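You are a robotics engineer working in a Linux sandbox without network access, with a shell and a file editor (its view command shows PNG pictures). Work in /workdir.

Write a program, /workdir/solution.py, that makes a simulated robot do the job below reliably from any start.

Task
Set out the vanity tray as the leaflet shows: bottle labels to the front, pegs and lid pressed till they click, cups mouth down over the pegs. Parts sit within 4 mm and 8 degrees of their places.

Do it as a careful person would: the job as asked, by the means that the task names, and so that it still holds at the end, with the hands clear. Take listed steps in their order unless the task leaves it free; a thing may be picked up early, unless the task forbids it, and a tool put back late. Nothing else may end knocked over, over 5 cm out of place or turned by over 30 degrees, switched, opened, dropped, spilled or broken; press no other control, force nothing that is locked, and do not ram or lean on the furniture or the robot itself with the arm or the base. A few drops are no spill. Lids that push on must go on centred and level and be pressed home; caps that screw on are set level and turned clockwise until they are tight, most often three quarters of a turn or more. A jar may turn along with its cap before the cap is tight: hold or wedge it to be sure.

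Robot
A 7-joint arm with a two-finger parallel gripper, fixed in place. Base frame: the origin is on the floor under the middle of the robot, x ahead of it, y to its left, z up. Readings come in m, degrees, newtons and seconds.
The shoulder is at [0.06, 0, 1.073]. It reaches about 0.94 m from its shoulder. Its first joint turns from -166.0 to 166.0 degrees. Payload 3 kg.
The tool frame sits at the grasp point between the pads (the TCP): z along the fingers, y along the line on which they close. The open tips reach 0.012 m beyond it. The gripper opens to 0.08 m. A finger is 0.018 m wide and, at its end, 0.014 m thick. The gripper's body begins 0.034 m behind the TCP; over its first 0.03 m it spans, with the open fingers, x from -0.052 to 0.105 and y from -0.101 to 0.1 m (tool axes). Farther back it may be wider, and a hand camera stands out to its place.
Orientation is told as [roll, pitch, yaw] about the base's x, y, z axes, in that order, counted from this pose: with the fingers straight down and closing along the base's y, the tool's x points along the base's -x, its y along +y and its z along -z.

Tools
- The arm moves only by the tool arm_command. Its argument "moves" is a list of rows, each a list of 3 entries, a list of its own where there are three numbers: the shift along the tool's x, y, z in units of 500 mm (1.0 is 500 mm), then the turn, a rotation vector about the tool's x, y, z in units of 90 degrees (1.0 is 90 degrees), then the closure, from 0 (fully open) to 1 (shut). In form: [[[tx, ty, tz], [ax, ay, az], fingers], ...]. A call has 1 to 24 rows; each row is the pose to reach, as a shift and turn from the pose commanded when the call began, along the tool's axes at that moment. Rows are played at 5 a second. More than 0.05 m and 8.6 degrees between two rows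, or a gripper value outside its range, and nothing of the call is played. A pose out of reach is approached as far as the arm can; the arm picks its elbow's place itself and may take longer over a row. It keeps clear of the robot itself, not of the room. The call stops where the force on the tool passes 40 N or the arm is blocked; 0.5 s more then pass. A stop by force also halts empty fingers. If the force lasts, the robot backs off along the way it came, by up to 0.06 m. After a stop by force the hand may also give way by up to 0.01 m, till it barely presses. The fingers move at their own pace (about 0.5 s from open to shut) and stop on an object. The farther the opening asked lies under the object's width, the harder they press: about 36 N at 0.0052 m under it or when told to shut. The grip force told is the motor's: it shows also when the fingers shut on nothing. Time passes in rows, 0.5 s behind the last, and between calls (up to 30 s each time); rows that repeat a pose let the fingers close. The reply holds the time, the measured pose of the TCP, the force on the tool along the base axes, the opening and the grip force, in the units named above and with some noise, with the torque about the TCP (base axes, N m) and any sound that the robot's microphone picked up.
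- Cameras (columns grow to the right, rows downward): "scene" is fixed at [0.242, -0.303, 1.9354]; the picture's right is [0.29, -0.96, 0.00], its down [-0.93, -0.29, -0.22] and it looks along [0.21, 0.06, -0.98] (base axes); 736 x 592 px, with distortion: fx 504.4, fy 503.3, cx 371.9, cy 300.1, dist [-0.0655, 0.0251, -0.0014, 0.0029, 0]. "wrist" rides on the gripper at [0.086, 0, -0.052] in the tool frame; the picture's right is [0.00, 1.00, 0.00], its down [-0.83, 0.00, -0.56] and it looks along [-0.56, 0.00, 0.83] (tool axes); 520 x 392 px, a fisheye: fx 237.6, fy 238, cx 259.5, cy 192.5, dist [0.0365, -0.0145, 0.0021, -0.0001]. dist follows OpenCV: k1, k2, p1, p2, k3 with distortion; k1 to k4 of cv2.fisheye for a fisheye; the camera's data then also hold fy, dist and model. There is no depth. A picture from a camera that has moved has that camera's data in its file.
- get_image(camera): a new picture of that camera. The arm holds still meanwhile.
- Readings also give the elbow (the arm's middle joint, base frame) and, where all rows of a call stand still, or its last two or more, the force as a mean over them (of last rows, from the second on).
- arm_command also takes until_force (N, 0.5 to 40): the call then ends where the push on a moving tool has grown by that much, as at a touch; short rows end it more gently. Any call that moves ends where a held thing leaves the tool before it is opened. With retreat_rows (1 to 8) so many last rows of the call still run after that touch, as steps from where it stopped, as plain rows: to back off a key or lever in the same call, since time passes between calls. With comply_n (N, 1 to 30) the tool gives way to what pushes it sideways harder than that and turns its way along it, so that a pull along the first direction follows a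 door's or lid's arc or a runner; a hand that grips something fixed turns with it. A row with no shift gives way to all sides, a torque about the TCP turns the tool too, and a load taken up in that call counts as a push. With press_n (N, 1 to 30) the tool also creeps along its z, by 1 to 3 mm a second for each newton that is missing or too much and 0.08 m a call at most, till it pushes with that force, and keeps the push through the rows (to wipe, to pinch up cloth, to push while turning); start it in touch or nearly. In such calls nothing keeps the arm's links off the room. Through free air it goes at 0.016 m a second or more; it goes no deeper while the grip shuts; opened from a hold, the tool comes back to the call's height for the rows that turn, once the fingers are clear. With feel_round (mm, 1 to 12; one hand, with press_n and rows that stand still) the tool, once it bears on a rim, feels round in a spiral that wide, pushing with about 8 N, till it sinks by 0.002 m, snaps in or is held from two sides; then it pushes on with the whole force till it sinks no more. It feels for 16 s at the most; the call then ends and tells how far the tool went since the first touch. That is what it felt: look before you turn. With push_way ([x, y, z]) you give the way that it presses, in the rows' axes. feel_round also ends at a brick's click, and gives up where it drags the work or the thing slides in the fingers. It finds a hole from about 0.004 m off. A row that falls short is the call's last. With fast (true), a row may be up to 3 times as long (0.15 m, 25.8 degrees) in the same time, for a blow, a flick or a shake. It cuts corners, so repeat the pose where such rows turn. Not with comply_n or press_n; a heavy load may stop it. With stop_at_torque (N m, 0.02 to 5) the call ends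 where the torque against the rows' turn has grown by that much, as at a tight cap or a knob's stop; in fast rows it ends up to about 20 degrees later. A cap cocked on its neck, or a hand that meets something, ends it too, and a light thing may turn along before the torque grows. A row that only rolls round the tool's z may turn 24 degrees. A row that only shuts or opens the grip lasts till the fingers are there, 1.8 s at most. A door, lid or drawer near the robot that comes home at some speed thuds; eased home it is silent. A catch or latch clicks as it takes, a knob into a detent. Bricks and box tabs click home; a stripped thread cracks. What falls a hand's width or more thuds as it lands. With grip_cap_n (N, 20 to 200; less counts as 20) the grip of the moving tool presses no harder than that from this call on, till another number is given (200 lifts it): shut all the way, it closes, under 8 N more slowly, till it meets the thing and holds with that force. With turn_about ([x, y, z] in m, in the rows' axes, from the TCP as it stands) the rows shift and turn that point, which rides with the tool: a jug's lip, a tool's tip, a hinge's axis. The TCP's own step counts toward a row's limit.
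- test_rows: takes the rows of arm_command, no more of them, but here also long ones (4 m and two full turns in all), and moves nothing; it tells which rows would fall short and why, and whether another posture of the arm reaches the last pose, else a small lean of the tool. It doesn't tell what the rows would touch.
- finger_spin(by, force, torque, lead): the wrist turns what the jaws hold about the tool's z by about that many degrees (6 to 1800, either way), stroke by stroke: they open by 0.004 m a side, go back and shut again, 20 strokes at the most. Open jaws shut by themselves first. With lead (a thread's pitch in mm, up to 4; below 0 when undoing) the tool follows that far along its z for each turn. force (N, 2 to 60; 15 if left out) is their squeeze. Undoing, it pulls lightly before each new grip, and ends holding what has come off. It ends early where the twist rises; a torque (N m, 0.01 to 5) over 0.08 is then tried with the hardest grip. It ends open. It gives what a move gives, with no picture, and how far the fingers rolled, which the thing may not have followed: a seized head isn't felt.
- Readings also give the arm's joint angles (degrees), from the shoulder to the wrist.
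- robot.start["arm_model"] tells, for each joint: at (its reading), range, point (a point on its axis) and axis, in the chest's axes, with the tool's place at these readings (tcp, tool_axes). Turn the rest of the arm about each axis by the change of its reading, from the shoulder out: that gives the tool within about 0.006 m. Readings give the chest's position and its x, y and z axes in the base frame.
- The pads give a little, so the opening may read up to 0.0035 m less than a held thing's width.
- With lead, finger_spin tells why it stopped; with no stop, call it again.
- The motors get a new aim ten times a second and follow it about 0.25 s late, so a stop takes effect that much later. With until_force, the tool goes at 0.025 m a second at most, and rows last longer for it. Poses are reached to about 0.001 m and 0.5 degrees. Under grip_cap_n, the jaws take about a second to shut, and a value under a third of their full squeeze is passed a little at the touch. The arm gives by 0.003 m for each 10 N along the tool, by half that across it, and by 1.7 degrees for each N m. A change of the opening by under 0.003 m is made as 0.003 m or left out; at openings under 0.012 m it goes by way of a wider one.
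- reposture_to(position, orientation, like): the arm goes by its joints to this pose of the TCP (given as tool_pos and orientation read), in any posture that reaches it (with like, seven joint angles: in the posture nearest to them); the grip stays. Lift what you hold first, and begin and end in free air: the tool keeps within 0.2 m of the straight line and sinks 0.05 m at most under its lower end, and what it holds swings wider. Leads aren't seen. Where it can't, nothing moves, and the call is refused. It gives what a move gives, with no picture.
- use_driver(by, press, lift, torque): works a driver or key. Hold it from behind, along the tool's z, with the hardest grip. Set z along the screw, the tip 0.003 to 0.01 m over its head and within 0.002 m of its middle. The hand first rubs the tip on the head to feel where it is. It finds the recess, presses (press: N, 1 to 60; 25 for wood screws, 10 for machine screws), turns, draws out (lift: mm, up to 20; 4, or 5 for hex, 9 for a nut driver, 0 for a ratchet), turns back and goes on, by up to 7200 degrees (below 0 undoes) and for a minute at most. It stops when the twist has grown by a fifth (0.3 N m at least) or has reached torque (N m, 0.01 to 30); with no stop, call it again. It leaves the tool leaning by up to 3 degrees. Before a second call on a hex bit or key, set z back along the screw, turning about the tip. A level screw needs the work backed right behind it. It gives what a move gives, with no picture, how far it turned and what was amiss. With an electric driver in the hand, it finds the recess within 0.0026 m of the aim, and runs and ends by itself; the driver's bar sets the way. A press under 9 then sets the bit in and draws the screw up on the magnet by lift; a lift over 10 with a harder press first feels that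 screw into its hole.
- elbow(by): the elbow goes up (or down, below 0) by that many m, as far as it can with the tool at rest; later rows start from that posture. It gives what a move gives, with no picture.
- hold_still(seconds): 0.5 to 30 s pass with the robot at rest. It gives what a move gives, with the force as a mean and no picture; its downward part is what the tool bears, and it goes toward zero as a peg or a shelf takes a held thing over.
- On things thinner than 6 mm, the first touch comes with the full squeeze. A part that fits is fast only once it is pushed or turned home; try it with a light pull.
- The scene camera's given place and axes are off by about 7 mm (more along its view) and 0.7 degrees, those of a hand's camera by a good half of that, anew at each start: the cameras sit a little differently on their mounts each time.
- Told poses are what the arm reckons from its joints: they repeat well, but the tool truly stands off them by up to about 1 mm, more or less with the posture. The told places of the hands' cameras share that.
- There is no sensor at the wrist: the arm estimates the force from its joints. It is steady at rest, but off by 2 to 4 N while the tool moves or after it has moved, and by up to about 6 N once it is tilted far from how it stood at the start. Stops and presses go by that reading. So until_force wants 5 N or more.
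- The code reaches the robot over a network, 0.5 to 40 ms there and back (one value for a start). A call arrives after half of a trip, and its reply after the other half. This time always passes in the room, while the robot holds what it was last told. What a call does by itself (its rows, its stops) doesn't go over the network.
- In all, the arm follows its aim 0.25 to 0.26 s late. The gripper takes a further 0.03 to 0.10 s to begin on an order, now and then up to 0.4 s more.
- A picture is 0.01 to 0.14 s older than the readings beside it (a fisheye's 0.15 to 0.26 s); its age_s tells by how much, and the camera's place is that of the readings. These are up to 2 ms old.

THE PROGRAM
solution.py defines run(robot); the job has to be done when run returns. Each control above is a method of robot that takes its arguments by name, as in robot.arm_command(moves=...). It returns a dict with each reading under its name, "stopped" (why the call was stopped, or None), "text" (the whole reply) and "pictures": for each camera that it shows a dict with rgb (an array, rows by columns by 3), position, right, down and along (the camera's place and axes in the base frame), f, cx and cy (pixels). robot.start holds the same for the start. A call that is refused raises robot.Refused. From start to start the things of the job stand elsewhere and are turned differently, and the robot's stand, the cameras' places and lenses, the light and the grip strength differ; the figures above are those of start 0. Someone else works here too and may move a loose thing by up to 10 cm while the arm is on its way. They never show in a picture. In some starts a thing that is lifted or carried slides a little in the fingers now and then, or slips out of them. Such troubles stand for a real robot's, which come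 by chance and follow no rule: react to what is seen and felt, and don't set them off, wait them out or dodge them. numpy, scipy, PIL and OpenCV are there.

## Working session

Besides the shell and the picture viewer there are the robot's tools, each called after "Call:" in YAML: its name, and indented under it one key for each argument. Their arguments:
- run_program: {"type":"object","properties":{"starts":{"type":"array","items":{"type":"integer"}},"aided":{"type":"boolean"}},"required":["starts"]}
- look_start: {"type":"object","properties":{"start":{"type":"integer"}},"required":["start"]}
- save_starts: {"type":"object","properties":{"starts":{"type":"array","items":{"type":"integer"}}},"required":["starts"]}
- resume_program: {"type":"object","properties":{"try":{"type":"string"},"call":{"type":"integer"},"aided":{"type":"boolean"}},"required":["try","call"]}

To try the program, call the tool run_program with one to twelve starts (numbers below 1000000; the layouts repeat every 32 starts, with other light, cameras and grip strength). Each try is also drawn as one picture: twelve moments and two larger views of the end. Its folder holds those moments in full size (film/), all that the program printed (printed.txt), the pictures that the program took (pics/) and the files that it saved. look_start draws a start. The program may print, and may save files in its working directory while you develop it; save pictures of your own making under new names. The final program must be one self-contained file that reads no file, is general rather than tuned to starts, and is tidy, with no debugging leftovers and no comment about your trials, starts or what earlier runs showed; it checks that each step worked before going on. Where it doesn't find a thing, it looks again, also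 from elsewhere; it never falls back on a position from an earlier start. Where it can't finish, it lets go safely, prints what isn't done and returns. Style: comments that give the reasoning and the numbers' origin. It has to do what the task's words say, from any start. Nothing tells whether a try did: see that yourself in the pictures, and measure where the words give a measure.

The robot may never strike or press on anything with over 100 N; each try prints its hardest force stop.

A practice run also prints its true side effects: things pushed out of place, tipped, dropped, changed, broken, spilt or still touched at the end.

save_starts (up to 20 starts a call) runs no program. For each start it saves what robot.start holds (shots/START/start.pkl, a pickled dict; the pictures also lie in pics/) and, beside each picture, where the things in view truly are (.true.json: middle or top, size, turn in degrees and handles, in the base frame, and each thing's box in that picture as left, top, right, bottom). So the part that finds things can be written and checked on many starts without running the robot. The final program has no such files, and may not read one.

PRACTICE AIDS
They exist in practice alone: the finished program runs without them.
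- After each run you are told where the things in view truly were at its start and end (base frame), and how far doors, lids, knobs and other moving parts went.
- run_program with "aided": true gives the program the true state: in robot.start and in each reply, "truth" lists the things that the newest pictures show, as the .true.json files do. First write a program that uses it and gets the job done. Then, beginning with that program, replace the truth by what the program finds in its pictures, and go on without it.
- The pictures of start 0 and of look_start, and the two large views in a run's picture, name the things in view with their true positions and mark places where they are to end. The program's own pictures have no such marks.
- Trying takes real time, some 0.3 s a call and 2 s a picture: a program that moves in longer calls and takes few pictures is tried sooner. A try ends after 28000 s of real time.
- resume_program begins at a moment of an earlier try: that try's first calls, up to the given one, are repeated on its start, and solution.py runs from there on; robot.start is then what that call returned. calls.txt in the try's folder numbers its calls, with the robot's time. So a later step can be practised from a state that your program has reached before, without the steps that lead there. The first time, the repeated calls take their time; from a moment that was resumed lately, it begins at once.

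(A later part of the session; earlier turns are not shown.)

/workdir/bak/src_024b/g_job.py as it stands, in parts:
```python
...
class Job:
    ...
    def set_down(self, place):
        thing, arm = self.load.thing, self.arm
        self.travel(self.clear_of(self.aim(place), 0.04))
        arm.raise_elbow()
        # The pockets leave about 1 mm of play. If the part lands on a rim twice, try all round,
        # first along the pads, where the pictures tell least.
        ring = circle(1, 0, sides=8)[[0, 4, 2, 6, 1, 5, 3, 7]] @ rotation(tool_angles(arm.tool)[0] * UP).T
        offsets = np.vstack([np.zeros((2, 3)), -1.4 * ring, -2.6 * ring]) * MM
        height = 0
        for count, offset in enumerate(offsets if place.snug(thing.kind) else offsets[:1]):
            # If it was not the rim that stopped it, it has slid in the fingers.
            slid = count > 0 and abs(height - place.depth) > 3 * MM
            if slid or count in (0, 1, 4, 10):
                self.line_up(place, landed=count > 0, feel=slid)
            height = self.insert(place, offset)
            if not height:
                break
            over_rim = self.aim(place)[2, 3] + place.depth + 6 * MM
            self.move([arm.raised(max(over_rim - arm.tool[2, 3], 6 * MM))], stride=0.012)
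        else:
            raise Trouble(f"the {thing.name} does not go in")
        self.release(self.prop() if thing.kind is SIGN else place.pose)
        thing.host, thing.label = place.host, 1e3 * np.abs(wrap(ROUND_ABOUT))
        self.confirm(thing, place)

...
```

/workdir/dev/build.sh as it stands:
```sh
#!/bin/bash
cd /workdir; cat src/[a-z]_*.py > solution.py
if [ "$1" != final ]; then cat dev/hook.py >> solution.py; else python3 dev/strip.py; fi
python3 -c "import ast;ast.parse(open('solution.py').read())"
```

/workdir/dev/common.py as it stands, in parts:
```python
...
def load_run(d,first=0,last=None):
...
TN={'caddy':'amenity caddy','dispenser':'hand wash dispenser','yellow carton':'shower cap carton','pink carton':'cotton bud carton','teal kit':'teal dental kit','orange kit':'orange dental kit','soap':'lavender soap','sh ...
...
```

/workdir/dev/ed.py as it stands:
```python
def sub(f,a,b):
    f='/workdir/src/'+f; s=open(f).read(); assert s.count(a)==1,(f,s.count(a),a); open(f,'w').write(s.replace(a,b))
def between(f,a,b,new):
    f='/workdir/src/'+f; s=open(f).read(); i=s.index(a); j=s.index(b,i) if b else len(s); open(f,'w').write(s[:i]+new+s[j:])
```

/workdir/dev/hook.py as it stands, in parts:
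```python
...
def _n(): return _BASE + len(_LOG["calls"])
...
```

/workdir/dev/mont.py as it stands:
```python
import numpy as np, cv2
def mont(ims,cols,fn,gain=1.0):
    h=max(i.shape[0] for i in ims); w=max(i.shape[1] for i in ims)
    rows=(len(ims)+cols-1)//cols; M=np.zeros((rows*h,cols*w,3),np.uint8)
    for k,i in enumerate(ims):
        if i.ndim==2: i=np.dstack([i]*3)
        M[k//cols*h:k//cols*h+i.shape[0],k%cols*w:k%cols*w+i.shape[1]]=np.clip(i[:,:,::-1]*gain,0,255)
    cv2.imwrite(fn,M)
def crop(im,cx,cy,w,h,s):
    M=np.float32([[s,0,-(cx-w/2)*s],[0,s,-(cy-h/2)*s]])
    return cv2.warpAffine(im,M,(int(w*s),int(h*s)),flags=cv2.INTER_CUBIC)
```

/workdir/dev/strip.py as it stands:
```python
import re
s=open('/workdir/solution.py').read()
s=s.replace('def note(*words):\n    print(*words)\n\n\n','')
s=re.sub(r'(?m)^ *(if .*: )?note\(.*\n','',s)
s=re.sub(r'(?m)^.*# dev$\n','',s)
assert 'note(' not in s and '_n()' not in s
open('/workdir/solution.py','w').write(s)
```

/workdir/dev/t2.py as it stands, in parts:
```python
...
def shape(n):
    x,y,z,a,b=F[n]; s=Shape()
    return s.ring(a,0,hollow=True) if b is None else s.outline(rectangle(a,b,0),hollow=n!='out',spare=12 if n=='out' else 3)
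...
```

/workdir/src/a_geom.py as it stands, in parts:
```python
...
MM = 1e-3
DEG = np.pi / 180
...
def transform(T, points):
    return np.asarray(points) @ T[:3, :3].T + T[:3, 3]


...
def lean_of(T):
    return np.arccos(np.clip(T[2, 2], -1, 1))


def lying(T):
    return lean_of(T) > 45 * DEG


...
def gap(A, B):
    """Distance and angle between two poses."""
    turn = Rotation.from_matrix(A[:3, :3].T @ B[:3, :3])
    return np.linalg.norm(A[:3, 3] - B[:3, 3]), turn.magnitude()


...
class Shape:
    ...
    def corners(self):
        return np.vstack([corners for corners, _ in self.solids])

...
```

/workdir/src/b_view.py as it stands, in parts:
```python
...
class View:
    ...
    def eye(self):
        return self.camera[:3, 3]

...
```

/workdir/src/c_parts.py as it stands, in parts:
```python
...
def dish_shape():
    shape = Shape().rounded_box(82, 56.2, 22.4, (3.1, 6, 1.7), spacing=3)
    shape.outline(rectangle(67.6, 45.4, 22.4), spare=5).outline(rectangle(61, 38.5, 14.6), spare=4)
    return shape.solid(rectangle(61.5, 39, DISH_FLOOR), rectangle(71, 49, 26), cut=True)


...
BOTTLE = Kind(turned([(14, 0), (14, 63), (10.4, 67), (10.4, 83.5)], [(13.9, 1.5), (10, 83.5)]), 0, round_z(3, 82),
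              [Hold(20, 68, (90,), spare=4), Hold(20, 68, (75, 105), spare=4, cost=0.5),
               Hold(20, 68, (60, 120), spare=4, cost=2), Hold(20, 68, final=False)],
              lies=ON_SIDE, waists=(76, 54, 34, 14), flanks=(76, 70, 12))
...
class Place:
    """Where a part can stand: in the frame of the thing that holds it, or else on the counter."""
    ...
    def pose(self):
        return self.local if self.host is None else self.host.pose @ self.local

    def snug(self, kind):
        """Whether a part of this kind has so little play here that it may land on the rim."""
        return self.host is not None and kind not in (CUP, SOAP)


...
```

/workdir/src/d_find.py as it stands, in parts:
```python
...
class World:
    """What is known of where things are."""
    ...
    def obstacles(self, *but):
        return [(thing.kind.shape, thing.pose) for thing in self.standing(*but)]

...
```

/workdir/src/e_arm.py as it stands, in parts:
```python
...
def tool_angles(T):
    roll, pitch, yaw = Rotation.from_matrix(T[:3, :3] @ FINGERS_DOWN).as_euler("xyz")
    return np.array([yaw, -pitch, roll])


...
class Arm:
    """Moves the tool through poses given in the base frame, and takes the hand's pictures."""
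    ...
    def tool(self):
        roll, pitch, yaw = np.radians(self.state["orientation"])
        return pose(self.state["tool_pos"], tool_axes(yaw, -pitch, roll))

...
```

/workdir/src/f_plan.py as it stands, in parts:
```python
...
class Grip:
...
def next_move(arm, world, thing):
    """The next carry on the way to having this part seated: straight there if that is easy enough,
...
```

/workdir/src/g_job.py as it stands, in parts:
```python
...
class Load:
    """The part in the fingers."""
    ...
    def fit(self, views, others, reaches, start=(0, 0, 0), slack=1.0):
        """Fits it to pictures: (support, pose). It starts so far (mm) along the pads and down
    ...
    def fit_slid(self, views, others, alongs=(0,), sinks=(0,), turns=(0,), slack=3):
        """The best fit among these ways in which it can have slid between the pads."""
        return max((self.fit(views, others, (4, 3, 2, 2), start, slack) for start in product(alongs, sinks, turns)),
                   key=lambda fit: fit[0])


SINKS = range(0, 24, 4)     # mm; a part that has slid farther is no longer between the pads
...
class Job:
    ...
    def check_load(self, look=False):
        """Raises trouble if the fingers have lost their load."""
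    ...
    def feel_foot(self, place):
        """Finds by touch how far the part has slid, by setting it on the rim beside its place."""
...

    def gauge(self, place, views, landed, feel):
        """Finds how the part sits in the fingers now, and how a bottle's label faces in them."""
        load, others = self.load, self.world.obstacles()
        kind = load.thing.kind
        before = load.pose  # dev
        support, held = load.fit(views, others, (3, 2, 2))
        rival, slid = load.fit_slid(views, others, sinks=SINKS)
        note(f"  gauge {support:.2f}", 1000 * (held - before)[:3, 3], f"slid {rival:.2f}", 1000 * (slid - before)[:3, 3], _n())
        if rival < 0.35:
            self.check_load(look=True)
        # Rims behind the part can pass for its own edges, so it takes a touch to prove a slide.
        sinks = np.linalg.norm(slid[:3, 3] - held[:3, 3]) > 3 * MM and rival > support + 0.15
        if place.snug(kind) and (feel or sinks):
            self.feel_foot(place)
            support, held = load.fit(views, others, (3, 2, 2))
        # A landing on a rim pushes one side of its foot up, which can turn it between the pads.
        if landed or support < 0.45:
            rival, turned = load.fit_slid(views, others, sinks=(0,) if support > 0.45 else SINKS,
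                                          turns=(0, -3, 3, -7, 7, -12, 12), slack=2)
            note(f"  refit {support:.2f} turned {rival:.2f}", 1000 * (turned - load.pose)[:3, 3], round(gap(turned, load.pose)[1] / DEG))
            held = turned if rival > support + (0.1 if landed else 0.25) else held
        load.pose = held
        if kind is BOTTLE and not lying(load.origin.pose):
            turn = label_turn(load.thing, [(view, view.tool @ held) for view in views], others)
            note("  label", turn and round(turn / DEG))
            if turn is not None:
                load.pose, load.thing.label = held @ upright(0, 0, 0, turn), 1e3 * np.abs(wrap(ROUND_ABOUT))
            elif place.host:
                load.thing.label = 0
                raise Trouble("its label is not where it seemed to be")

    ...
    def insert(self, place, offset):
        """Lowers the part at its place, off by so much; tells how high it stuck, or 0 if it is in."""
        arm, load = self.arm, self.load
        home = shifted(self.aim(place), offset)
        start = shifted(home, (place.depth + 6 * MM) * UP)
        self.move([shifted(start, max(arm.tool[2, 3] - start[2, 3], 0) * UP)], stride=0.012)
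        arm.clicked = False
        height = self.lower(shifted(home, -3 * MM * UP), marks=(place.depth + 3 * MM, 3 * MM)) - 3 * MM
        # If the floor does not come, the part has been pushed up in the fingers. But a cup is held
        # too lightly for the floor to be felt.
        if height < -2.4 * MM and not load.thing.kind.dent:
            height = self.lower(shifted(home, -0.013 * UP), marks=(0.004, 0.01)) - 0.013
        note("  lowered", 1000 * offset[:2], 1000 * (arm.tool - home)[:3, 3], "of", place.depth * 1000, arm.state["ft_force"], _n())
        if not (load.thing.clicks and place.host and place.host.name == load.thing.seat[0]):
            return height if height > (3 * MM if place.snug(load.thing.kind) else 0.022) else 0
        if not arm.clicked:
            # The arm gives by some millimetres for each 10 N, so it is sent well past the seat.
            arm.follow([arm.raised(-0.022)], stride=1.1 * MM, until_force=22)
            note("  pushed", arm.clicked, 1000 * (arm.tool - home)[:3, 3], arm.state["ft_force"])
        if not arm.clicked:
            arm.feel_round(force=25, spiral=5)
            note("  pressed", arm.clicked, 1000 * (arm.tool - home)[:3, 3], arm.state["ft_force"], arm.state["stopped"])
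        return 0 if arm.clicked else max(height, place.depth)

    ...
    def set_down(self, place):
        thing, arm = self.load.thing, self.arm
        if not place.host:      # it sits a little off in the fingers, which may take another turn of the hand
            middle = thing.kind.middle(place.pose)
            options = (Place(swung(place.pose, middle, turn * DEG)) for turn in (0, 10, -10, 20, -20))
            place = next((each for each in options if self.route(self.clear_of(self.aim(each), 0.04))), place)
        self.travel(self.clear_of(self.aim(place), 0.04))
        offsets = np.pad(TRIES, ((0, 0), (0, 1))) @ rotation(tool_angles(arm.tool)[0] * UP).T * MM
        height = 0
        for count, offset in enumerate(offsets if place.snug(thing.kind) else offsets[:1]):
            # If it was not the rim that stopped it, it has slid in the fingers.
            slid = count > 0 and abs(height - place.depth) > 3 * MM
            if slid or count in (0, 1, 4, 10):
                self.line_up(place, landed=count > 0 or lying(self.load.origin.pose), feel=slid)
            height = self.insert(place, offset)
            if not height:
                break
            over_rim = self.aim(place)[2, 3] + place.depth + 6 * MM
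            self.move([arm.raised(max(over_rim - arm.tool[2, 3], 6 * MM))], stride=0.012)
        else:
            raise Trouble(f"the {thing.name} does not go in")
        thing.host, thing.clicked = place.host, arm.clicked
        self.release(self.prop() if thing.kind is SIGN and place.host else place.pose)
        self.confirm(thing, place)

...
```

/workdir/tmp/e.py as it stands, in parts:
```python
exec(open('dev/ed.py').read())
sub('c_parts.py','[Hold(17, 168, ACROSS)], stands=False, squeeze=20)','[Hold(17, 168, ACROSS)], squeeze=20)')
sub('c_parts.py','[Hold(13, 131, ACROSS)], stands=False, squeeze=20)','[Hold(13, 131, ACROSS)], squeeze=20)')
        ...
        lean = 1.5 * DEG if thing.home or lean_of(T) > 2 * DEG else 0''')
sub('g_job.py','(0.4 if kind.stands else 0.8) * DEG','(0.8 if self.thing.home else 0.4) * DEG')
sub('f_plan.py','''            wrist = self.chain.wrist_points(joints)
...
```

```bash
cd /workdir; python3 - <<'E'
import glob,re
for f in sorted(glob.glob('runs/03[3-9]_*/notes.txt')+glob.glob('runs/02[89]_*/notes.txt')):
    name=None; seq=[]
    for l in list(open(f))+['end']:
        m=re.match(r'  after (\S+) rival (\S+) (\[.*\]) (\S+)',l)
        if m: seq.append((m[1],m[2],m[4])); continue
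        if l.startswith('   '): continue
        if len(seq)>1 and name!='soap': print(f[5:18],name,seq)
        seq=[]
        m=re.match(r'(\S.*?) (seat|ASIDE|SHOVE) cost',l)
        if m: name=m[1]
E
echo; python3 - <<'E'
import glob,re
for f in sorted(glob.glob('/workdir/runs/03[3-9]_*/notes.txt')+glob.glob('/workdir/runs/02[89]_*/notes.txt')):
    for l in open(f):
        m=re.match(r'(\S.*?) (seat|ASIDE|SHOVE) cost',l)
        if m: name=m[1]+' '+m[2]
        m=re.match(r'  lowered \[.*?\] \[(.*?)\]',l)
        if m and float(m[1].split()[2])<-3.3: print(f[14:27],name,l.strip())
E
```

```text
028_start10/n left peg [('0.11', '0.00', '0.5'), ('0.23', '0.00', '0.6')]
028_start10/n left cup [('0.54', '0.50', '0.0'), ('0.54', '0.49', '0.0'), ('0.58', '0.38', '0.0')]
028_start11/n conditioner [('0.19', '0.00', '0.6'), ('0.28', '0.00', '0.5')]
033_start12/n jar [('0.05', '0.00', '0.4'), ('0.10', '0.00', '1.2'), ('0.13', '0.00', '0.2')]
034_start64/n sign [('0.00', '0.19', '0.3'), ('0.15', '0.27', '3.0'), ('0.21', '0.23', '3.3')]
034_start66/n sign [('0.08', '0.52', '3.3'), ('0.30', '0.70', '2.3'), ('0.24', '0.75', '3.1')]
034_start73/n comb [('0.00', '0.00', '0.2'), ('0.66', '0.00', '1.8')]
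034_start74/n comb [('0.00', '0.00', '1.1'), ('0.77', '0.00', '1.4')]
034_start79/n comb [('0.00', '0.00', '1.3'), ('0.72', '0.00', '1.1')]
034_start80/n comb [('0.00', '0.00', '0.0'), ('0.48', '0.00', '0.9')]
035_start78/n body lotion [('0.05', '0.00', '0.0'), ('0.50', '0.00', '1.2')]
035_start78/n body lotion [('0.08', '0.00', '0.7'), ('0.21', '0.00', '2.3')]
035_start80/n conditioner [('0.15', '0.00', '0.0'), ('0.41', '0.00', '0.0')]
035_start96/n sign [('0.36', '0.36', '9.3'), ('0.54', '0.26', '9.3'), ('0.49', '0.30', '9.3')]
035_start97/n lid [('0.37', '0.36', '0.0'), ('0.57', '0.55', '0.0'), ('0.61', '0.56', '0.0')]
039_start133/ sign [('0.45', '0.31', '9.4'), ('0.60', '0.32', '9.1'), ('0.70', '0.36', '10.9')]
039_start135/ right cup [('0.58', '0.55', '0.0'), ('0.52', '0.41', '0.0')]
039_start135/ comb [('0.19', '0.00', '0.4'), ('0.22', '0.00', '1.9')]
039_start136/ jar [('0.19', '0.09', '0.0'), ('0.33', '0.10', '0.0')]
039_start136/ comb [('0.00', '0.00', '0.6'), ('0.66', '0.00', '1.5')]
039_start136/ dish [('0.52', '0.72', '0.3'), ('0.67', '0.82', '0.0'), ('0.67', '0.76', '0.0')]
039_start136/ sign [('0.39', '0.34', '9.5'), ('0.54', '0.26', '9.7'), ('0.61', '0.30', '11.0')]
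039_start137/ left cup [('0.46', '0.42', '0.0'), ('0.45', '0.38', '0.0')]
039_start137/ comb [('0.00', '0.00', '0.9'), ('0.00', '0.00', '1.8'), ('0.35', '0.00', '2.3')]
039_start140/ right cup [('0.52', '0.47', '0.0'), ('0.47', '0.42', '0.0'), ('0.51', '0.39', '0.0')]
039_start140/ sign [('0.64', '0.35', '9.6'), ('0.44', '0.27', '9.5'), ('0.58', '0.31', '11.4')]
039_start140/ sign [('0.50', '0.32', '9.4'), ('0.53', '0.29', '9.3'), ('0.51', '0.30', '9.2')]
039_start145/ comb [('0.00', '0.00', '1.7'), ('0.64', '0.00', '1.4')]
039_start146/ comb [('0.00', '0.00', '0.6'), ('0.81', '0.00', '0.2')]
039_start148/ jar [('0.31', '0.31', '0.0'), ('0.46', '0.27', '0.0')]
039_start148/ lid [('0.33', '0.30', '0.0'), ('0.55', '0.50', '0.0'), ('0.60', '0.53', '0.0')]
039_start149/ jar [('0.16', '0.00', '1.1'), ('0.21', '0.00', '0.3')]
039_start149/ sign [('0.68', '0.24', '5.4'), ('0.68', '0.22', '5.1'), ('0.65', '0.18', '5.1')]

028_start10/n jar seat lowered [0. 0.] [ -0.1  -0.1 -12.4] of 10.0 [1.7, -1.9, 0.7] 439
028_start11/n conditioner ASIDE lowered [0. 0.] [-0.1 -0.4 -7.7] of 0 [-0.5, -0.8, 2.1] 1711
034_start78/n dish seat lowered [1.9 1.9] [  0.    0.4 -13.4] of 10.0 [-1.1, -0.9, 0.1] 342
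039_start136/ dish seat lowered [0. 0.] [  0.3  -0.1 -12.9] of 10.0 [0.9, 2.1, -0.5] 381
039_start137/ soap seat lowered [0. 0.] [ -0.    0.2 -10. ] of 0 [-0.1, -0.2, 1.0] 477
```

```bash
cd /workdir; python3 /tmp/s2.py 2>&1 | cut -c1-190 | tail -60
```

```text
026_start3 soap 411    landings 0 sup 0.44 slid 0.58 turned 0.85 [2.7 0.  2.4] 7 ACC true tilt 0 believed 0 next 0 
026_start7 dish 542    landings 2 sup 0.21 slid 0.57 turned 0.82 [ 7.5 -0.9 15. ] 7 ACC true tilt 12 believed 0 next 12 
026_start7 dish 571    landings 0 sup 0.22 slid 0.41 turned 0.49 [ 8.2 -0.  -2.6] 12 ACC true tilt 20 believed 0 next 13 
028_start10 soap 741    landings 0 sup 0.37 slid 0.36 turned 0.76 [ 4.4 -0.3  1.2] 12 ACC true tilt 10 believed 0 next 0 
028_start11 left peg 70 LY landings 0 sup 0.43 slid 0.46 turned 0.64 [-10.6   0.4   5.4] 12 ACC true tilt None believed 0 next None 
028_start11 right peg 119 LY landings 0 sup 0.69 slid 0.88 turned 0.88 [-0.7 -0.   0.1] 2 ACC true tilt None believed 90 next None 
028_start11 left cup 221 LY landings 0 sup 0.69 slid 0.68 turned 0.83 [0.3 0.1 2.3] 2 ACC true tilt 97 believed 97 next 95 
028_start11 lid 547    landings 1 sup 0.30 slid 0.32 turned 0.51 [-0.4  0.1 -0.3] 3 ACC true tilt None believed 0 next None held
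028_start11 lid 569    landings 4 sup 0.51 slid 0.77 turned 0.74 [-0.1  0.  -1.8] 3 ACC true tilt None believed 0 next None held
028_start11 lid 696    landings 1 sup 0.28 slid 0.29 turned 0.45 [-6.8 -0.2 -0.4] 12 ACC true tilt None believed 0 next None held
028_start11 lid 718    landings 4 sup 0.44 slid 0.59 turned 0.69 [ 3.3  0.1 -0.6] 3 ACC true tilt None believed 0 next None held
028_start11 teal kit 1396 LY landings 0 sup 0.83 slid 0.94 turned 0.93 [-2.1  0.   5.1] 2 ACC true tilt 87 believed 90 next 90 
028_start11 conditioner 1706 LY landings 0 sup 0.44 slid 0.68 turned 0.62 [-6.6  0.6  2.5] 0 ACC true tilt 88 believed 89 next 90 
028_start11 conditioner 1816 LY landings 0 sup 0.25 slid 0.30 turned 0.41 [-5.7 -0.5  5.4] 7 ACC true tilt 90 believed 89 next 90 
028_start11 body lotion 1956 LY landings 0 sup 0.63 slid 0.66 turned 0.76 [-1.5 -0.3  3.1] 3 ACC true tilt 89 believed 90 next 90 
028_start11 lid 2242    landings 4 sup 0.35 slid 0.38 turned 0.47 [-0.7  0.  -0.5] 3 ACC true tilt None believed 0 next None held
028_start11 lid 2282    landings 10 sup 0.35 slid 0.73 turned 0.69 [ 0.3 -0.1 -1.7] 0 ACC true tilt None believed 0 next None held
028_start11 lid 2667    landings 1 sup 0.25 slid 0.29 turned 0.36 [-6.7  0.1  0.7] 12 ACC true tilt None believed 0 next None held
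030_start20 dish 384    landings 0 sup 0.30 slid 0.64 turned 0.99 [-0.  -1.5  4.8] 4 ACC true tilt 3 believed 0 next 0 
030_start21 body lotion 588 LY landings 0 sup 0.52 slid 0.78 turned 0.81 [-3.1  0.1  1.5] 3 ACC true tilt 0 believed 0 next 0 
032_start8 sign 691 LY landings 0 sup 0.45 slid 0.44 turned 0.61 [-4.3 -0.   1.4] 13 ACC true tilt 90 believed 90 next 90 
032_start8 sign 737 LY landings 4 sup 0.72 slid 0.75 turned 0.76 [ 2.2 -0.1 -2.2] 3  true tilt 3 believed 0 next 4 held
032_start8 sign 765 LY landings 10 sup 0.72 slid 0.76 turned 0.80 [ 2.2  0.3 -2.3] 3  true tilt 4 believed 0 next 101 held
032_start8 sign 804 LY landings 18 sup 0.41 slid 0.62 turned 0.75 [ 6.3  0.2 -7.3] 9 ACC true tilt 101 believed 91 next 90 
032_start8 sign 828 LY landings 0 sup 0.67 slid 0.69 turned 0.78 [-1.9  0.2  1.9] 2 ACC true tilt 3 believed 0 next 0 held
032_start8 sign 880 LY landings 10 sup 0.74 slid 0.77 turned 0.76 [ 1.4  0.1 -0.7] 1  true tilt 3 believed 0 next 97 held
033_start12 yellow carton 442 LY landings 0 sup 0.44 slid 0.47 turned 1.00 [ 0.5 -0.  14.8] 11 ACC true tilt 79 believed 90 next 90 
033_start13 soap 1145    landings 0 sup 0.33 slid 0.56 turned 0.76 [ 1.4  0.  -0.9] 2 ACC true tilt 0 believed 0 next 0 
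034_start64 soap 353    landings 0 sup 0.27 slid 0.36 turned 0.54 [-0.3 -0.1 -1.3] 3 ACC true tilt 0 believed 0 next 0 
034_start66 dish 356    landings 0 sup 0.32 slid 0.37 turned 0.39 [4.6 0.2 3.4] 7  true tilt 4 believed 0 next 0 
034_start73 soap 378    landings 0 sup 0.21 slid 0.29 turned 0.52 [-3.7 -0.1 -0.8] 7 ACC true tilt 0 believed 0 next 0 
034_start78 dish 273    landings 1 sup 0.26 slid 0.39 turned 0.54 [-4.7  0.2  1.4] 7 ACC true tilt 6 believed 0 next 11 held
034_start78 dish 282    landings 2 sup 0.13 slid 0.51 turned 0.81 [ 2.  -0.3 -1.7] 7 ACC true tilt 11 believed 0 next 7 held
034_start78 dish 296    landings 3 sup 0.86 slid 0.85 turned 0.85 [ 2.   0.3 -0. ] 1  true tilt 8 believed 0 next 5 held
034_start78 dish 309    landings 4 sup 0.49 slid 0.84 turned 0.96 [-3.4  0.2 -1.4] 10 ACC true tilt 5 believed 0 next 3 held
034_start78 dish 317    landings 5 sup 0.12 slid 0.99 turned 0.98 [-1.3  0.4 -1.3] 1 ACC true tilt 3 believed 0 next 12 held
034_start78 dish 334    landings 7 sup 0.05 slid 0.52 turned 0.56 [ 4.8 -0.  16.1] 5 ACC true tilt 12 believed 0 next 0 
034_start78 soap 383    landings 0 sup 0.12 slid 0.32 turned 0.38 [-0.6 -0.4 -1.3] 0 ACC true tilt 0 believed 0 next 0 
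034_start80 dish 380    landings 0 sup 0.27 slid 0.33 turned 0.41 [4.3 1.2 3.9] 7  true tilt 5 believed 0 next 0 
035_start78 body lotion 945 LY landings 0 sup 0.71 slid 0.73 turned 0.83 [-1.9  0.2 -0.1] 1 ACC true tilt 90 believed 89 next 90 
035_start78 shampoo 1145 LY landings 0 sup 0.32 slid 0.43 turned 0.87 [-3.6  0.6 10.9] 8 ACC true tilt 81 believed 90 next 90 
035_start78 conditioner 1261 LY landings 0 sup 0.75 slid 0.75 turned 0.94 [-0.5 -0.3 -1.1] 2 ACC true tilt 90 believed 90 next 90 
035_start78 conditioner 1282 LY landings 0 sup 0.72 slid 0.75 turned 0.85 [-2.3 -0.1  2.3] 6 ACC true tilt 0 believed 0 next 0 
035_start80 soap 483    landings 0 sup 0.32 slid 0.32 turned 0.62 [-2.4  0.1 -1.8] 7 ACC true tilt 1 believed 0 next 0 
035_start80 soap 579    landings 0 sup 0.26 slid 0.40 turned 0.68 [-2.   0.  -0.7] 8 ACC true tilt 1 believed 0 next 0 
039_start134 soap 461    landings 0 sup 0.15 slid 0.62 turned 0.59 [-1.4 -0.2 -2.3] 0 ACC true tilt 0 believed 0 next 0 
039_start136 dish 366    landings 0 sup 0.14 slid 0.67 turned 0.89 [ 2.1 -0.9  1.1] 10 ACC true tilt 1 believed 0 next 10 held
039_start136 dish 374    landings 1 sup 0.25 slid 0.84 turned 0.53 [10.  -0.5 17.5] 7 ACC true tilt 10 believed 0 next 11 
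039_start136 soap 436    landings 0 sup 0.26 slid 0.34 turned 0.35 [-3.5 -0.3  1.3] 12  true tilt 10 believed 0 next 11 
039_start137 dish 369    landings 0 sup 0.32 slid 0.72 turned 0.88 [ 2.1 -0.6  1.4] 10 ACC true tilt 1 believed 0 next 10 held
039_start137 dish 381    landings 1 sup 0.77 slid 0.76 turned 0.87 [-3.6 -0.3 -0.1] 7  true tilt 9 believed 0 next 11 held
039_start137 dish 396    landings 2 sup 0.18 slid 0.53 turned 0.86 [ 5.   0.2 -1.3] 12 ACC true tilt 11 believed 0 next 7 held
039_start137 dish 409    landings 3 sup 0.70 slid 0.70 turned 0.82 [-4.9 -0.  -0.1] 11 ACC true tilt 8 believed 0 next 9 held
039_start137 dish 423    landings 4 sup 0.51 slid 0.69 turned 0.76 [3.9 0.1 0.6] 11 ACC true tilt 9 believed 0 next 10 held
039_start137 dish 438    landings 5 sup 0.80 slid 0.80 turned 0.80 [0.5 0.  0.9] 0  true tilt 10 believed 0 next 0 
039_start137 soap 467    landings 0 sup 0.04 slid 0.35 turned 0.54 [-2.9 -0.  13. ] 12 ACC true tilt 0 believed 0 next 12 held
039_start137 soap 473    landings 0 sup 0.32 slid 0.31 turned 0.31 [-0.3  0.1  0.1] 0  true tilt 12 believed 0 next 0 
039_start145 dish 387    landings 0 sup 0.38 slid 0.93 turned 0.92 [-2.  -1.6  4.1] 3 ACC true tilt 4 believed 0 next 0 
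039_start145 dish 431    landings 1 sup 0.82 slid 0.83 turned 0.93 [ 2.1 -0.8 -1.1] 4 ACC true tilt 2 believed 0 next 0 
039_start148 soap 452    landings 0 sup 0.17 slid 0.55 turned 0.51 [-1.5 -0.  -1.9] 4 ACC true tilt 0 believed 0 next 0 
```

```bash
cd /workdir; cat > /tmp/t16.py <<'E'
exec(open('/workdir/dev/common.py').read())
import re
np.set_printoptions(precision=1,suppress=True)
note=lambda *w:None
W=World(); R=[]
for d in sys.argv[2:]:
    L,V=load_run(d); W.counter=L['counter']; P={v.meta['call']:i for i,v in enumerate(V)}
    txt=open(d+'/notes.txt').read().split('\n'); first=False
    for l in txt:
        if l.startswith('  closed'): first=True
        m=re.match(r'  gauge (\S+) .* slid (\S+) (\[.*\]) (\d+)$',l.rstrip())
        if not m: continue
        i=P[int(m[4])]; vs=V[i-1:i+1]; v=vs[1]; n=v.meta['holding']; was=first; first=False
        if n in('dish','soap') or float(m[2])<float(m[1])+0.06 and was: continue
        th=W.things[n]; kind=th.kind
        for k,t in W.things.items(): t.pose=v.meta['poses'][k]
        W.carried=th; w=v.meta['width']*1000; hold=min(kind.holds,key=lambda h:abs(h.width-w))
        load=Load(th,Grip(np.eye(4),hold,0),v.meta['held'],v.meta['width'],Place(np.eye(4)),v.tool); oth=W.obstacles()
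        c=kind.shape.corners(); mid=(c.min(0)+c.max(0))/2
        ts=[t for t in v.meta['truth'] or [] if t['name']==TN[n] and 'centre' in t]
        if not ts: continue
        t=min(ts,key=lambda t:np.linalg.norm(transform(v.tool@load.pose,mid)-t['centre']))
        err=lambda h:(transform(v.tool@h,mid)-t['centre'])*1000
        s,held=load.fit(vs,oth,(3,2,2)); r,sl=load.fit_slid(vs,oth,sinks=SINKS)
        print(d[5:],n,'first' if was else 'again','%.2f %s %.1f  slid %.2f %s %.1f'%(s,err(held),lean_of(v.tool@held)/DEG,r,err(sl),lean_of(v.tool@sl)/DEG),'tilt',t['tilt'],'far' if np.linalg.norm(sl[:3,3]-held[:3,3])>3*MM else '',flush=True)
E
(timeout 500 python3 /tmp/t16.py x runs/039_start13* > /tmp/o1.txt 2>&1 &) ; timeout 500 python3 /tmp/t16.py x runs/039_start14* > /tmp/o2.txt 2>&1; sleep 8; cat /tmp/o1.txt /tmp/o2.txt | sort -k2,3
```

```text
039_start145 comb again 0.80 [0.6 1.4 0.9] 0.4  slid 0.80 [0.6 1.4 1. ] 0.5 tilt 0 
039_start145 comb again 0.82 [1.  1.2 0.8] 0.5  slid 0.81 [1.1 1.7 0.7] 0.8 tilt 1 
039_start133 conditioner first 0.90 [-0.   0.1  0.7] 0.1  slid 0.98 [-0.3 -0.2  0.6] 0.8 tilt 0 
039_start134 conditioner first 0.81 [ 0.5  0.4 -0.8] 0.2  slid 0.88 [ 0.6  0.2 -0.7] 0.4 tilt 0 
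039_start136 conditioner first 0.90 [ 0.5  1.2 -0.2] 0.6  slid 0.96 [-0.4  0.3  0.6] 0.2 tilt 0 
039_start133 pink carton first 0.85 [ 1.6 -1.8  0.6] 0.1  slid 0.91 [ 0.1 -0.4  1.4] 0.4 tilt 0 
039_start135 pink carton again 0.90 [-2.2  1.1  0.6] 0.1  slid 0.97 [-0.5 -0.8  0.9] 0.5 tilt 0 
039_start135 pink carton first 0.88 [-1.6  0.9  0.3] 0.1  slid 0.97 [ 0.3 -1.   0.7] 0.6 tilt 0 far
039_start136 pink carton again 0.82 [ 2.4 -1.6 -0.3] 0.2  slid 0.82 [0.6 0.2 0.8] 0.5 tilt 0 far
039_start136 pink carton first 0.71 [ 2.5 -1.3 -0.2] 0.1  slid 0.77 [ 1.1 -0.   0.7] 0.3 tilt 0 
039_start137 pink carton first 0.77 [ 1.3 -1.6 -0.4] 0.1  slid 0.84 [ 0.4 -0.6  0.1] 0.2 tilt 0 
039_start141 pink carton again 0.81 [ 2.8 -2.2 -0.4] 0.2  slid 0.87 [ 1.  -0.5  0.5] 0.5 tilt 0 far
039_start145 pink carton again 0.84 [ 0.1 -2.8  1.5] 0.2  slid 0.83 [ 0.2 -0.8  2.1] 0.7 tilt 0 
039_start137 shower gel first 0.48 [-1.  -0.8  5.6] 0.2  slid 0.70 [-0.6 -0.6  0.3] 0.6 tilt 0 far
039_start137 teal kit first 0.60 [ 0.5 -1.7 17.8] 0.6  slid 0.92 [ 0.3 -1.2 -1. ] 1.0 tilt 1 far
039_start134 yellow carton first 0.88 [ 2.4 -1.8 -0.3] 0.1  slid 0.95 [ 0.8 -0.3  0.7] 0.5 tilt 0 
039_start135 yellow carton first 0.83 [ 1.4 -2.4 -0.5] 0.2  slid 0.94 [ 0.6 -1.5  0.4] 0.2 tilt 0 
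039_start136 yellow carton first 0.70 [ 1.   0.7 -1.3] 0.0  slid 0.92 [0.5 0.2 0.8] 0.9 tilt 0 
039_start140 yellow carton first 0.78 [ 1.8 -1.5 -0. ] 0.1  slid 0.89 [0.  0.2 0.9] 0.6 tilt 0 far
039_start145 yellow carton first 0.78 [ 0.8 -2.1 -0.5] 0.3  slid 0.88 [ 0.8 -1.4  1.8] 0.7 tilt 0 
039_start146 yellow carton again 0.81 [ 2.9 -2.4  0. ] 0.1  slid 0.81 [ 2.3 -1.8  0.4] 0.3 tilt 1 
039_start146 yellow carton again 0.84 [ 2.9 -3.3  0.7] 0.4  slid 0.85 [ 2.  -2.4  1. ] 0.9 tilt 1 
039_start146 yellow carton first 0.81 [ 2.  -1.8  0.6] 0.3  slid 0.89 [0.  0.1 2.2] 0.4 tilt 0 far
039_start148 yellow carton first 0.87 [ 0.9 -1.6  0.1] 0.5  slid 0.94 [ 0.4 -1.1  0.5] 0.7 tilt 0 
```

```bash
cd /workdir; sed -e "s/if n in('dish','soap') or float(m\[2\])<float(m\[1\])+0.06 and was: continue/if n in('dish','soap') or not was: continue/" -e "s/^        print(d\[5:\].*/        R.append((d,n,s,r,v.tool[:3,:3].T@err(held),v.tool[:3,:3].T@err(sl),np.linalg.norm(sl[:3,3]-held[:3,3])*1000,v.tool[:3,:3].T@err(load.pose),v.tool[:3,:3]))/" /tmp/t16.py > /tmp/t17.py; echo "pickle.dump(R,open(sys.argv[1],'wb'))" >> /tmp/t17.py
(timeout 550 python3 /tmp/t17.py /tmp/r1.pkl runs/039_start13* > /tmp/o1.txt 2>&1 &) ; time timeout 550 python3 /tmp/t17.py /tmp/r2.pkl runs/039_start14* > /tmp/o2.txt 2>&1; sleep 15; cat /tmp/o1.txt /tmp/o2.txt
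cat > /tmp/t18.py <<'E'
import pickle,numpy as np
np.set_printoptions(precision=1,suppress=True,linewidth=200)
R=pickle.load(open('/tmp/r1.pkl','rb'))+pickle.load(open('/tmp/r2.pkl','rb'))
for n in sorted({r[1] for r in R}):
    Q=[r for r in R if r[1]==n and r[6]<4.5]
    h=lambda r,e:np.linalg.norm((r[8]@e)[:2])
    print(n,len(Q),'before %.1f held %.1f slid %.1f'%tuple(np.sqrt(np.mean([h(r,r[k])**2 for r in Q])) for k in(7,4,5)),'| pol', ['%.2f'%np.sqrt(np.mean([h(r,r[5] if r[3]>r[2]+m else r[4])**2 for r in Q])) for m in(0,0.02,0.05,0.1)],'mean',np.mean([r[7] for r in Q],0),np.mean([r[4] for r in Q],0),np.mean([r[5] for r in Q],0))
E
python3 /tmp/t18.py
```

```text
body lotion 12 before 0.9 held 0.8 slid 1.0 | pol ['0.95', '0.80', '0.79', '0.79'] mean [-0.8  0.1  0.2] [-0.7 -0.   0. ] [-1.  -0.   0.3]
caddy 14 before 1.4 held 1.3 slid 1.3 | pol ['1.32', '1.33', '1.33', '1.33'] mean [-1.2 -0.   0.6] [-1.1 -0.1  0.4] [-1.1 -0.1  0.5]
comb 12 before 1.9 held 1.5 slid 1.4 | pol ['1.44', '1.31', '1.48', '1.48'] mean [-1.5 -0.  -0. ] [-1.1  0.1 -0.4] [-1.1  0.1 -0.4]
conditioner 13 before 1.2 held 0.8 slid 0.7 | pol ['0.69', '0.71', '0.71', '0.77'] mean [-0.9 -0.1  0.3] [-0.5 -0.2  0.1] [-0.4 -0.2  0.1]
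dispenser 11 before 0.9 held 1.1 slid 1.2 | pol ['1.17', '1.23', '1.14', '1.14'] mean [-0.5 -0.2  0.8] [-0.1 -0.1  0.5] [ 0.2 -0.   0.3]
jar 3 before 2.4 held 2.5 slid 2.6 | pol ['2.53', '2.53', '2.53', '2.53'] mean [-2.1 -0.4  0.2] [-2.3 -0.2  0.3] [-2.4 -0.2  0.4]
left cup 11 before 1.0 held 0.9 slid 0.8 | pol ['0.84', '0.87', '0.90', '0.90'] mean [-0.7 -0.   0. ] [-0.6 -0.  -0.2] [-0.4 -0.  -0.4]
left peg 1 before 417.6 held 417.9 slid 417.6 | pol ['417.64', '417.90', '417.90', '417.90'] mean [263.1 324.5 -12.6] [262.9 324.9 -12.5] [262.6 324.9 -12.3]
orange kit 14 before 1.8 held 1.4 slid 1.5 | pol ['1.44', '1.37', '1.38', '1.38'] mean [-1.5 -0.3 -0.2] [-1.2 -0.2 -0.2] [-1.3 -0.2 -0.1]
pink carton 17 before 2.2 held 2.1 slid 1.3 | pol ['1.22', '1.57', '1.84', '2.11'] mean [-2.   0.1  0.2] [-1.8  0.1  0.1] [-0.9  0.1 -0.3]
right cup 12 before 1.0 held 1.0 slid 1.0 | pol ['0.99', '1.01', '1.01', '1.01'] mean [-0.8 -0.   0. ] [-0.7 -0.  -0.1] [-0.6 -0.  -0.2]
right peg 3 before 46.9 held 47.2 slid 47.8 | pol ['47.81', '47.21', '47.21', '47.21'] mean [-28.8  -1.5  -7.6] [-29.   -1.3  -7.6] [-29.4  -1.3  -7.4]
shampoo 13 before 1.1 held 1.0 slid 0.9 | pol ['0.93', '0.91', '0.98', '0.98'] mean [-0.7 -0.1 -0. ] [-0.6 -0.1 -0.2] [-0.4 -0.1 -0.4]
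shower gel 13 before 0.9 held 0.9 slid 1.1 | pol ['1.06', '0.95', '0.95', '0.90'] mean [-0.6 -0.1 -0. ] [-0.6 -0.1 -0.1] [-0.8 -0.2  0.1]
teal kit 12 before 1.9 held 1.5 slid 1.9 | pol ['1.83', '1.68', '1.50', '1.50'] mean [-1.7 -0.5 -0.2] [-1.2 -0.5 -0.2] [-1.7 -0.5  0.1]
yellow carton 13 before 2.4 held 1.9 slid 1.0 | pol ['1.02', '1.02', '1.06', '1.63'] mean [-2.1 -0.   0.3] [-1.6  0.   0.1] [-0.6  0.  -0.8]
real	0m27.632s
user	0m25.451s
sys	0m1.593s
```

```bash
cd /workdir; python3 - <<'E'
exec(open('dev/ed.py').read())
between('g_job.py','    def gauge(self, place, views, landed, feel):','        if kind is BOTTLE and not lying(load.origin.pose):','''    def gauge(self, place, views, landed, feel):
        """Finds how the part sits in the fingers now, and how a bottle's label faces in them."""
        load, others = self.load, self.world.obstacles()
        kind, sinks = load.thing.kind, SINKS
        before = load.pose  # dev

        def compare():
            still, moved = load.fit(views, others, (3, 2, 2)), load.fit_slid(views, others, sinks=sinks)
            return still, moved, abs(views[0].tool[2] @ (moved[1] - still[1])[:, 3]) > 3 * MM

        (support, held), (rival, slid), sunk = compare()
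        note(f"  gauge {support:.2f}", 1000 * (held - before)[:3, 3], f"slid {rival:.2f}", 1000 * (slid - before)[:3, 3], _n())
        if rival < 0.35:
            self.check_load(look=True)
        # Rims behind the part can pass for its own edges, so it takes a touch to prove that it has sunk.
        if place.snug(kind) and (feel or sunk and rival > support + 0.15):
            self.feel_foot(place)
            sinks = (0,)
            (support, held), (rival, slid), sunk = compare()
        if rival > support + (0.25 if sunk else 0.04):
            support, held = rival, slid
        # What was picked up askew, or has landed on a rim, may have turned between the pads.
        askew = lean_of(load.origin.pose) > 5 * DEG
        if askew or landed:
            rival, turned = load.fit_slid(views, others, sinks=(0,) if support > 0.45 else sinks,
                                          turns=(0, -3, 3, -7, 7, -12, 12), slack=2)
            note(f"  refit {support:.2f} turned {rival:.2f}", 1000 * (turned - load.pose)[:3, 3], round(gap(turned, load.pose)[1] / DEG))
            held = turned if rival > support + (0.1 if askew else 0.2) else held
        load.pose = held
''')
sub('g_job.py','landed=count > 0 or lying(self.load.origin.pose), feel=slid)','landed=count > 0, feel=slid)')
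sub('g_job.py','''            return height if height > (3 * MM if place.snug(load.thing.kind) else 0.022) else 0
''','''            low, high = (-0.012, 3 * MM) if place.snug(load.thing.kind) else (-np.inf, 0.022)
            return 0 if low < height <= high else height
''')
sub('c_parts.py','(3.1, 6, 1.7)','(3.1, 6.5, 1.7)')
E
sed -n '/    def gauge/,/    def line_up/p' src/g_job.py | tail -22; cat dev/t*.py >/dev/null; ls dev; ls tmp | head -40
```

```text
            sinks = (0,)
            (support, held), (rival, slid), sunk = compare()
        if rival > support + (0.25 if sunk else 0.04):
            support, held = rival, slid
        # What was picked up askew, or has landed on a rim, may have turned between the pads.
        askew = lean_of(load.origin.pose) > 5 * DEG
        if askew or landed:
            rival, turned = load.fit_slid(views, others, sinks=(0,) if support > 0.45 else sinks,
                                          turns=(0, -3, 3, -7, 7, -12, 12), slack=2)
            note(f"  refit {support:.2f} turned {rival:.2f}", 1000 * (turned - load.pose)[:3, 3], round(gap(turned, load.pose)[1] / DEG))
            held = turned if rival > support + (0.1 if askew else 0.2) else held
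        load.pose = held
        if kind is BOTTLE and not lying(load.origin.pose):
            turn = label_turn(load.thing, [(view, view.tool @ held) for view in views], others)
            note("  label", turn and round(turn / DEG))
            if turn is not None:
                load.pose, load.thing.label = held @ upright(0, 0, 0, turn), 1e3 * np.abs(wrap(ROUND_ABOUT))
            elif place.host:
                load.thing.label = 0
                raise Trouble("its label is not where it seemed to be")

    def line_up(self, place, landed, feel):
bot.py
brief.py
build.sh
calls.py
cam.py
carry.py
common.py
drop.py
dropall.sh
dropnotes.sh
ed.py
explore_lib.py
fall.py
hook.py
lint.py
m.py
m2.py
mc.py
mcw.py
mont.py
moves.py
only.py
prdbg.py
probe.sh
rect.py
rel.py
resume.py
show.py
signs.py
slides.py
state.py
stats.py
story.py
strip.py
t1.py
t10.py
t11.py
t12.py
t13.py
t14.py
t15.py
t16.py
t17.py
t18.py
t19.py
t2.py
t20.py
t21.py
t22.py
t3.py
t30.py
t31.py
t32.py
t33.py
t34.py
t35.py
t36.py
t37.py
t38.py
t39.py
t4.py
t40.py
t41.py
t42.py
t43.py
t44.py
t45.py
t46.py
t47.py
t48.py
t49.py
t5.py
t50.py
t51.py
t52.py
t53.py
t54.py
t55.py
t56.py
t57.py
t58.py
t59.py
t6.py
t60.py
t61.py
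t62.py
t63.py
t64.py
t65.py
t66.py
t67.py
t68.py
t7.py
t70.py
t71.py
t72.py
t73.py
t74.py
t8.py
t9.py
a.png
a.py
b.png
bottles.pkl
c1.txt
c2.txt
cal0.pkl
carries.pkl
cupA1.txt
cupA2.txt
d1.pkl
d2.pkl
e.py
falls.pkl
ink.pkl
layouts.pkl
lying.pkl
m0.png
m1.png
m2.png
m3.png
mc0.txt
mc1.txt
mcA.txt
o.png
o1
o1.txt
o2
p_cup.py
p_cup2.py
p_feel.py
p_sign.py
q.py
src_old
t13a.txt
t13b.txt
world0.pkl
world1.pkl
world10.pkl
world11.pkl
```

```bash
cd /workdir; cat > /tmp/t19.py <<'E'
exec(open('/workdir/dev/common.py').read())
import re
np.set_printoptions(precision=0,suppress=True)
note=lambda *w:None
class R:
    Refused=Exception
for d in sys.argv[1:]:
    L=pickle.load(open(d+'/log.pkl','rb')); out=d[5:]; txt=open(d+'/notes.txt').read()
    for n in ('dish','soap'):
        S=L['states'].get(n)
        if not S: continue
        r=R(); r.start=S['start']; arm=Arm(r); arm.state,arm.opening,arm.mount=S['arm']; arm.aimed=arm.tool
        W=World(); W.counter=S['counter']; W.extent=Delaunay(S['extent'])
        for k,(p,host,seated,label) in S['things'].items():
            t=W.things[k]; t.pose,t.host,t.seated,t.label=p,host and W.things[host],seated,label
        m=next_move(arm,W,W.things[n])
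        out+=' | %s cost %.1f w %s %s (was %s)'%(m.thing and m.thing.name,m.cost,m.grip and m.grip.hold.width,m.grip and tool_angles(m.thing.pose@m.grip.tool)[:2]/DEG,re.search(r'^%s \S+ cost (.*) call'%n,txt,re.M)[1])
    print(out,flush=True)
E
timeout 500 python3 /tmp/t19.py runs/039_*
```

```text
039_start132 | dish cost 4.0 w 9 [97. -0.] (was 4.0 w 9 [97. -0.]) | soap cost 4.1 w 34 [143. -24.] (was 4.1 w 34 [143. -24.])
039_start133 | dish cost 1.6 w 9 [152.   8.] (was 1.6 w 9 [152.   8.]) | soap cost 4.1 w 34 [-34. -24.] (was 4.1 w 34 [-34. -24.])
039_start134 | dish cost 2.3 w 9 [-141.   16.] (was 2.3 w 9 [-141.   16.]) | soap cost 2.8 w 54 [145.  16.] (was 2.8 w 54 [145.  16.])
039_start135 | dish cost 0.8 w 9 [-161.   16.] (was 0.8 w 9 [-161.   16.]) | soap cost 4.4 w 34 [134. -24.] (was 4.4 w 34 [134. -24.])
039_start136 | dish cost 1.2 w 9 [-168.    8.] (was 1.2 w 9 [-168.    8.]) | soap cost 7.9 w 54 [142.  16.] (was 7.9 w 54 [142.  16.])
039_start137 | dish cost 0.6 w 9 [158.   8.] (was 0.6 w 9 [158.   8.]) | soap cost 7.5 w 54 [32.  8.] (was 7.5 w 54 [32.  8.])
039_start140 | dish cost 6.6 w 9 [117.   8.] (was 6.6 w 9 [117.   8.]) | body lotion cost 0.0 w 20 [129.  -0.] (was 5.6 w 54 [-135.   16.])
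039_start141 | dish cost 2.1 w 9 [-113.   16.] (was 2.1 w 9 [-113.   16.]) | soap cost 7.7 w 54 [-60.  -0.] (was 7.7 w 54 [-60.  -0.])
039_start145 | dish cost 5.3 w 9 [ 76. -16.] (was 5.3 w 9 [ 76. -16.]) | soap cost 9.3 w 54 [-75.   8.] (was 9.3 w 54 [-75.   8.])
039_start146 | dish cost 1.8 w 9 [-95.  16.] (was 1.8 w 9 [-95.  16.]) | soap cost 2.9 w 54 [-158.   24.] (was 2.9 w 54 [-158.   24.])
039_start148 | dish cost 0.6 w 9 [107.   8.] (was 0.6 w 9 [107.   8.]) | soap cost 3.5 w 54 [40. 16.] (was 3.5 w 54 [40. 16.])
039_start149 | dish cost 0.9 w 9 [-124.    8.] (was 0.9 w 9 [-124.    8.]) | soap cost 2.8 w 54 [-131.   16.] (was 2.8 w 54 [-131.   16.])
```

```bash
cd /workdir; grep -E "^\S" runs/039_start140/notes.txt | sed -n 12,26p; dev/build.sh; cp -r src bak/src_040
```

```text
yellow carton seat cost 0.0 w 16 [-134.   -0.] call 210
yellow carton seat cost 0.0 w 16 [-134.   -0.] call 215
pink carton seat cost 3.6 w 16 [155. -32.] call 238
orange kit seat cost 0.0 w 17 [49.  1.] call 261
comb seat cost 3.6 w 13 [49. 24.] call 283
teal kit seat cost 0.4 w 17 [-132.   -8.] call 305
dispenser seat cost 0.3 w 23.4 [108.  -0.] call 329
dish seat cost 6.6 w 9 [117.   8.] call 350
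body lotion ASIDE cost 0.0 w 20 [129.  -0.] call 371
soap seat cost 5.6 w 54 [-135.   16.] call 391
shampoo seat cost 1.6 w 20 [-109.   24.] call 413
shampoo seat cost 1.6 w 20 [-109.   24.] call 424
conditioner seat cost 2.5 w 20 [127.  -0.] call 444
conditioner seat cost 3.3 w 20 [-149.   16.] call 448
shower gel seat cost 2.5 w 20 [61. -0.] call 469
```

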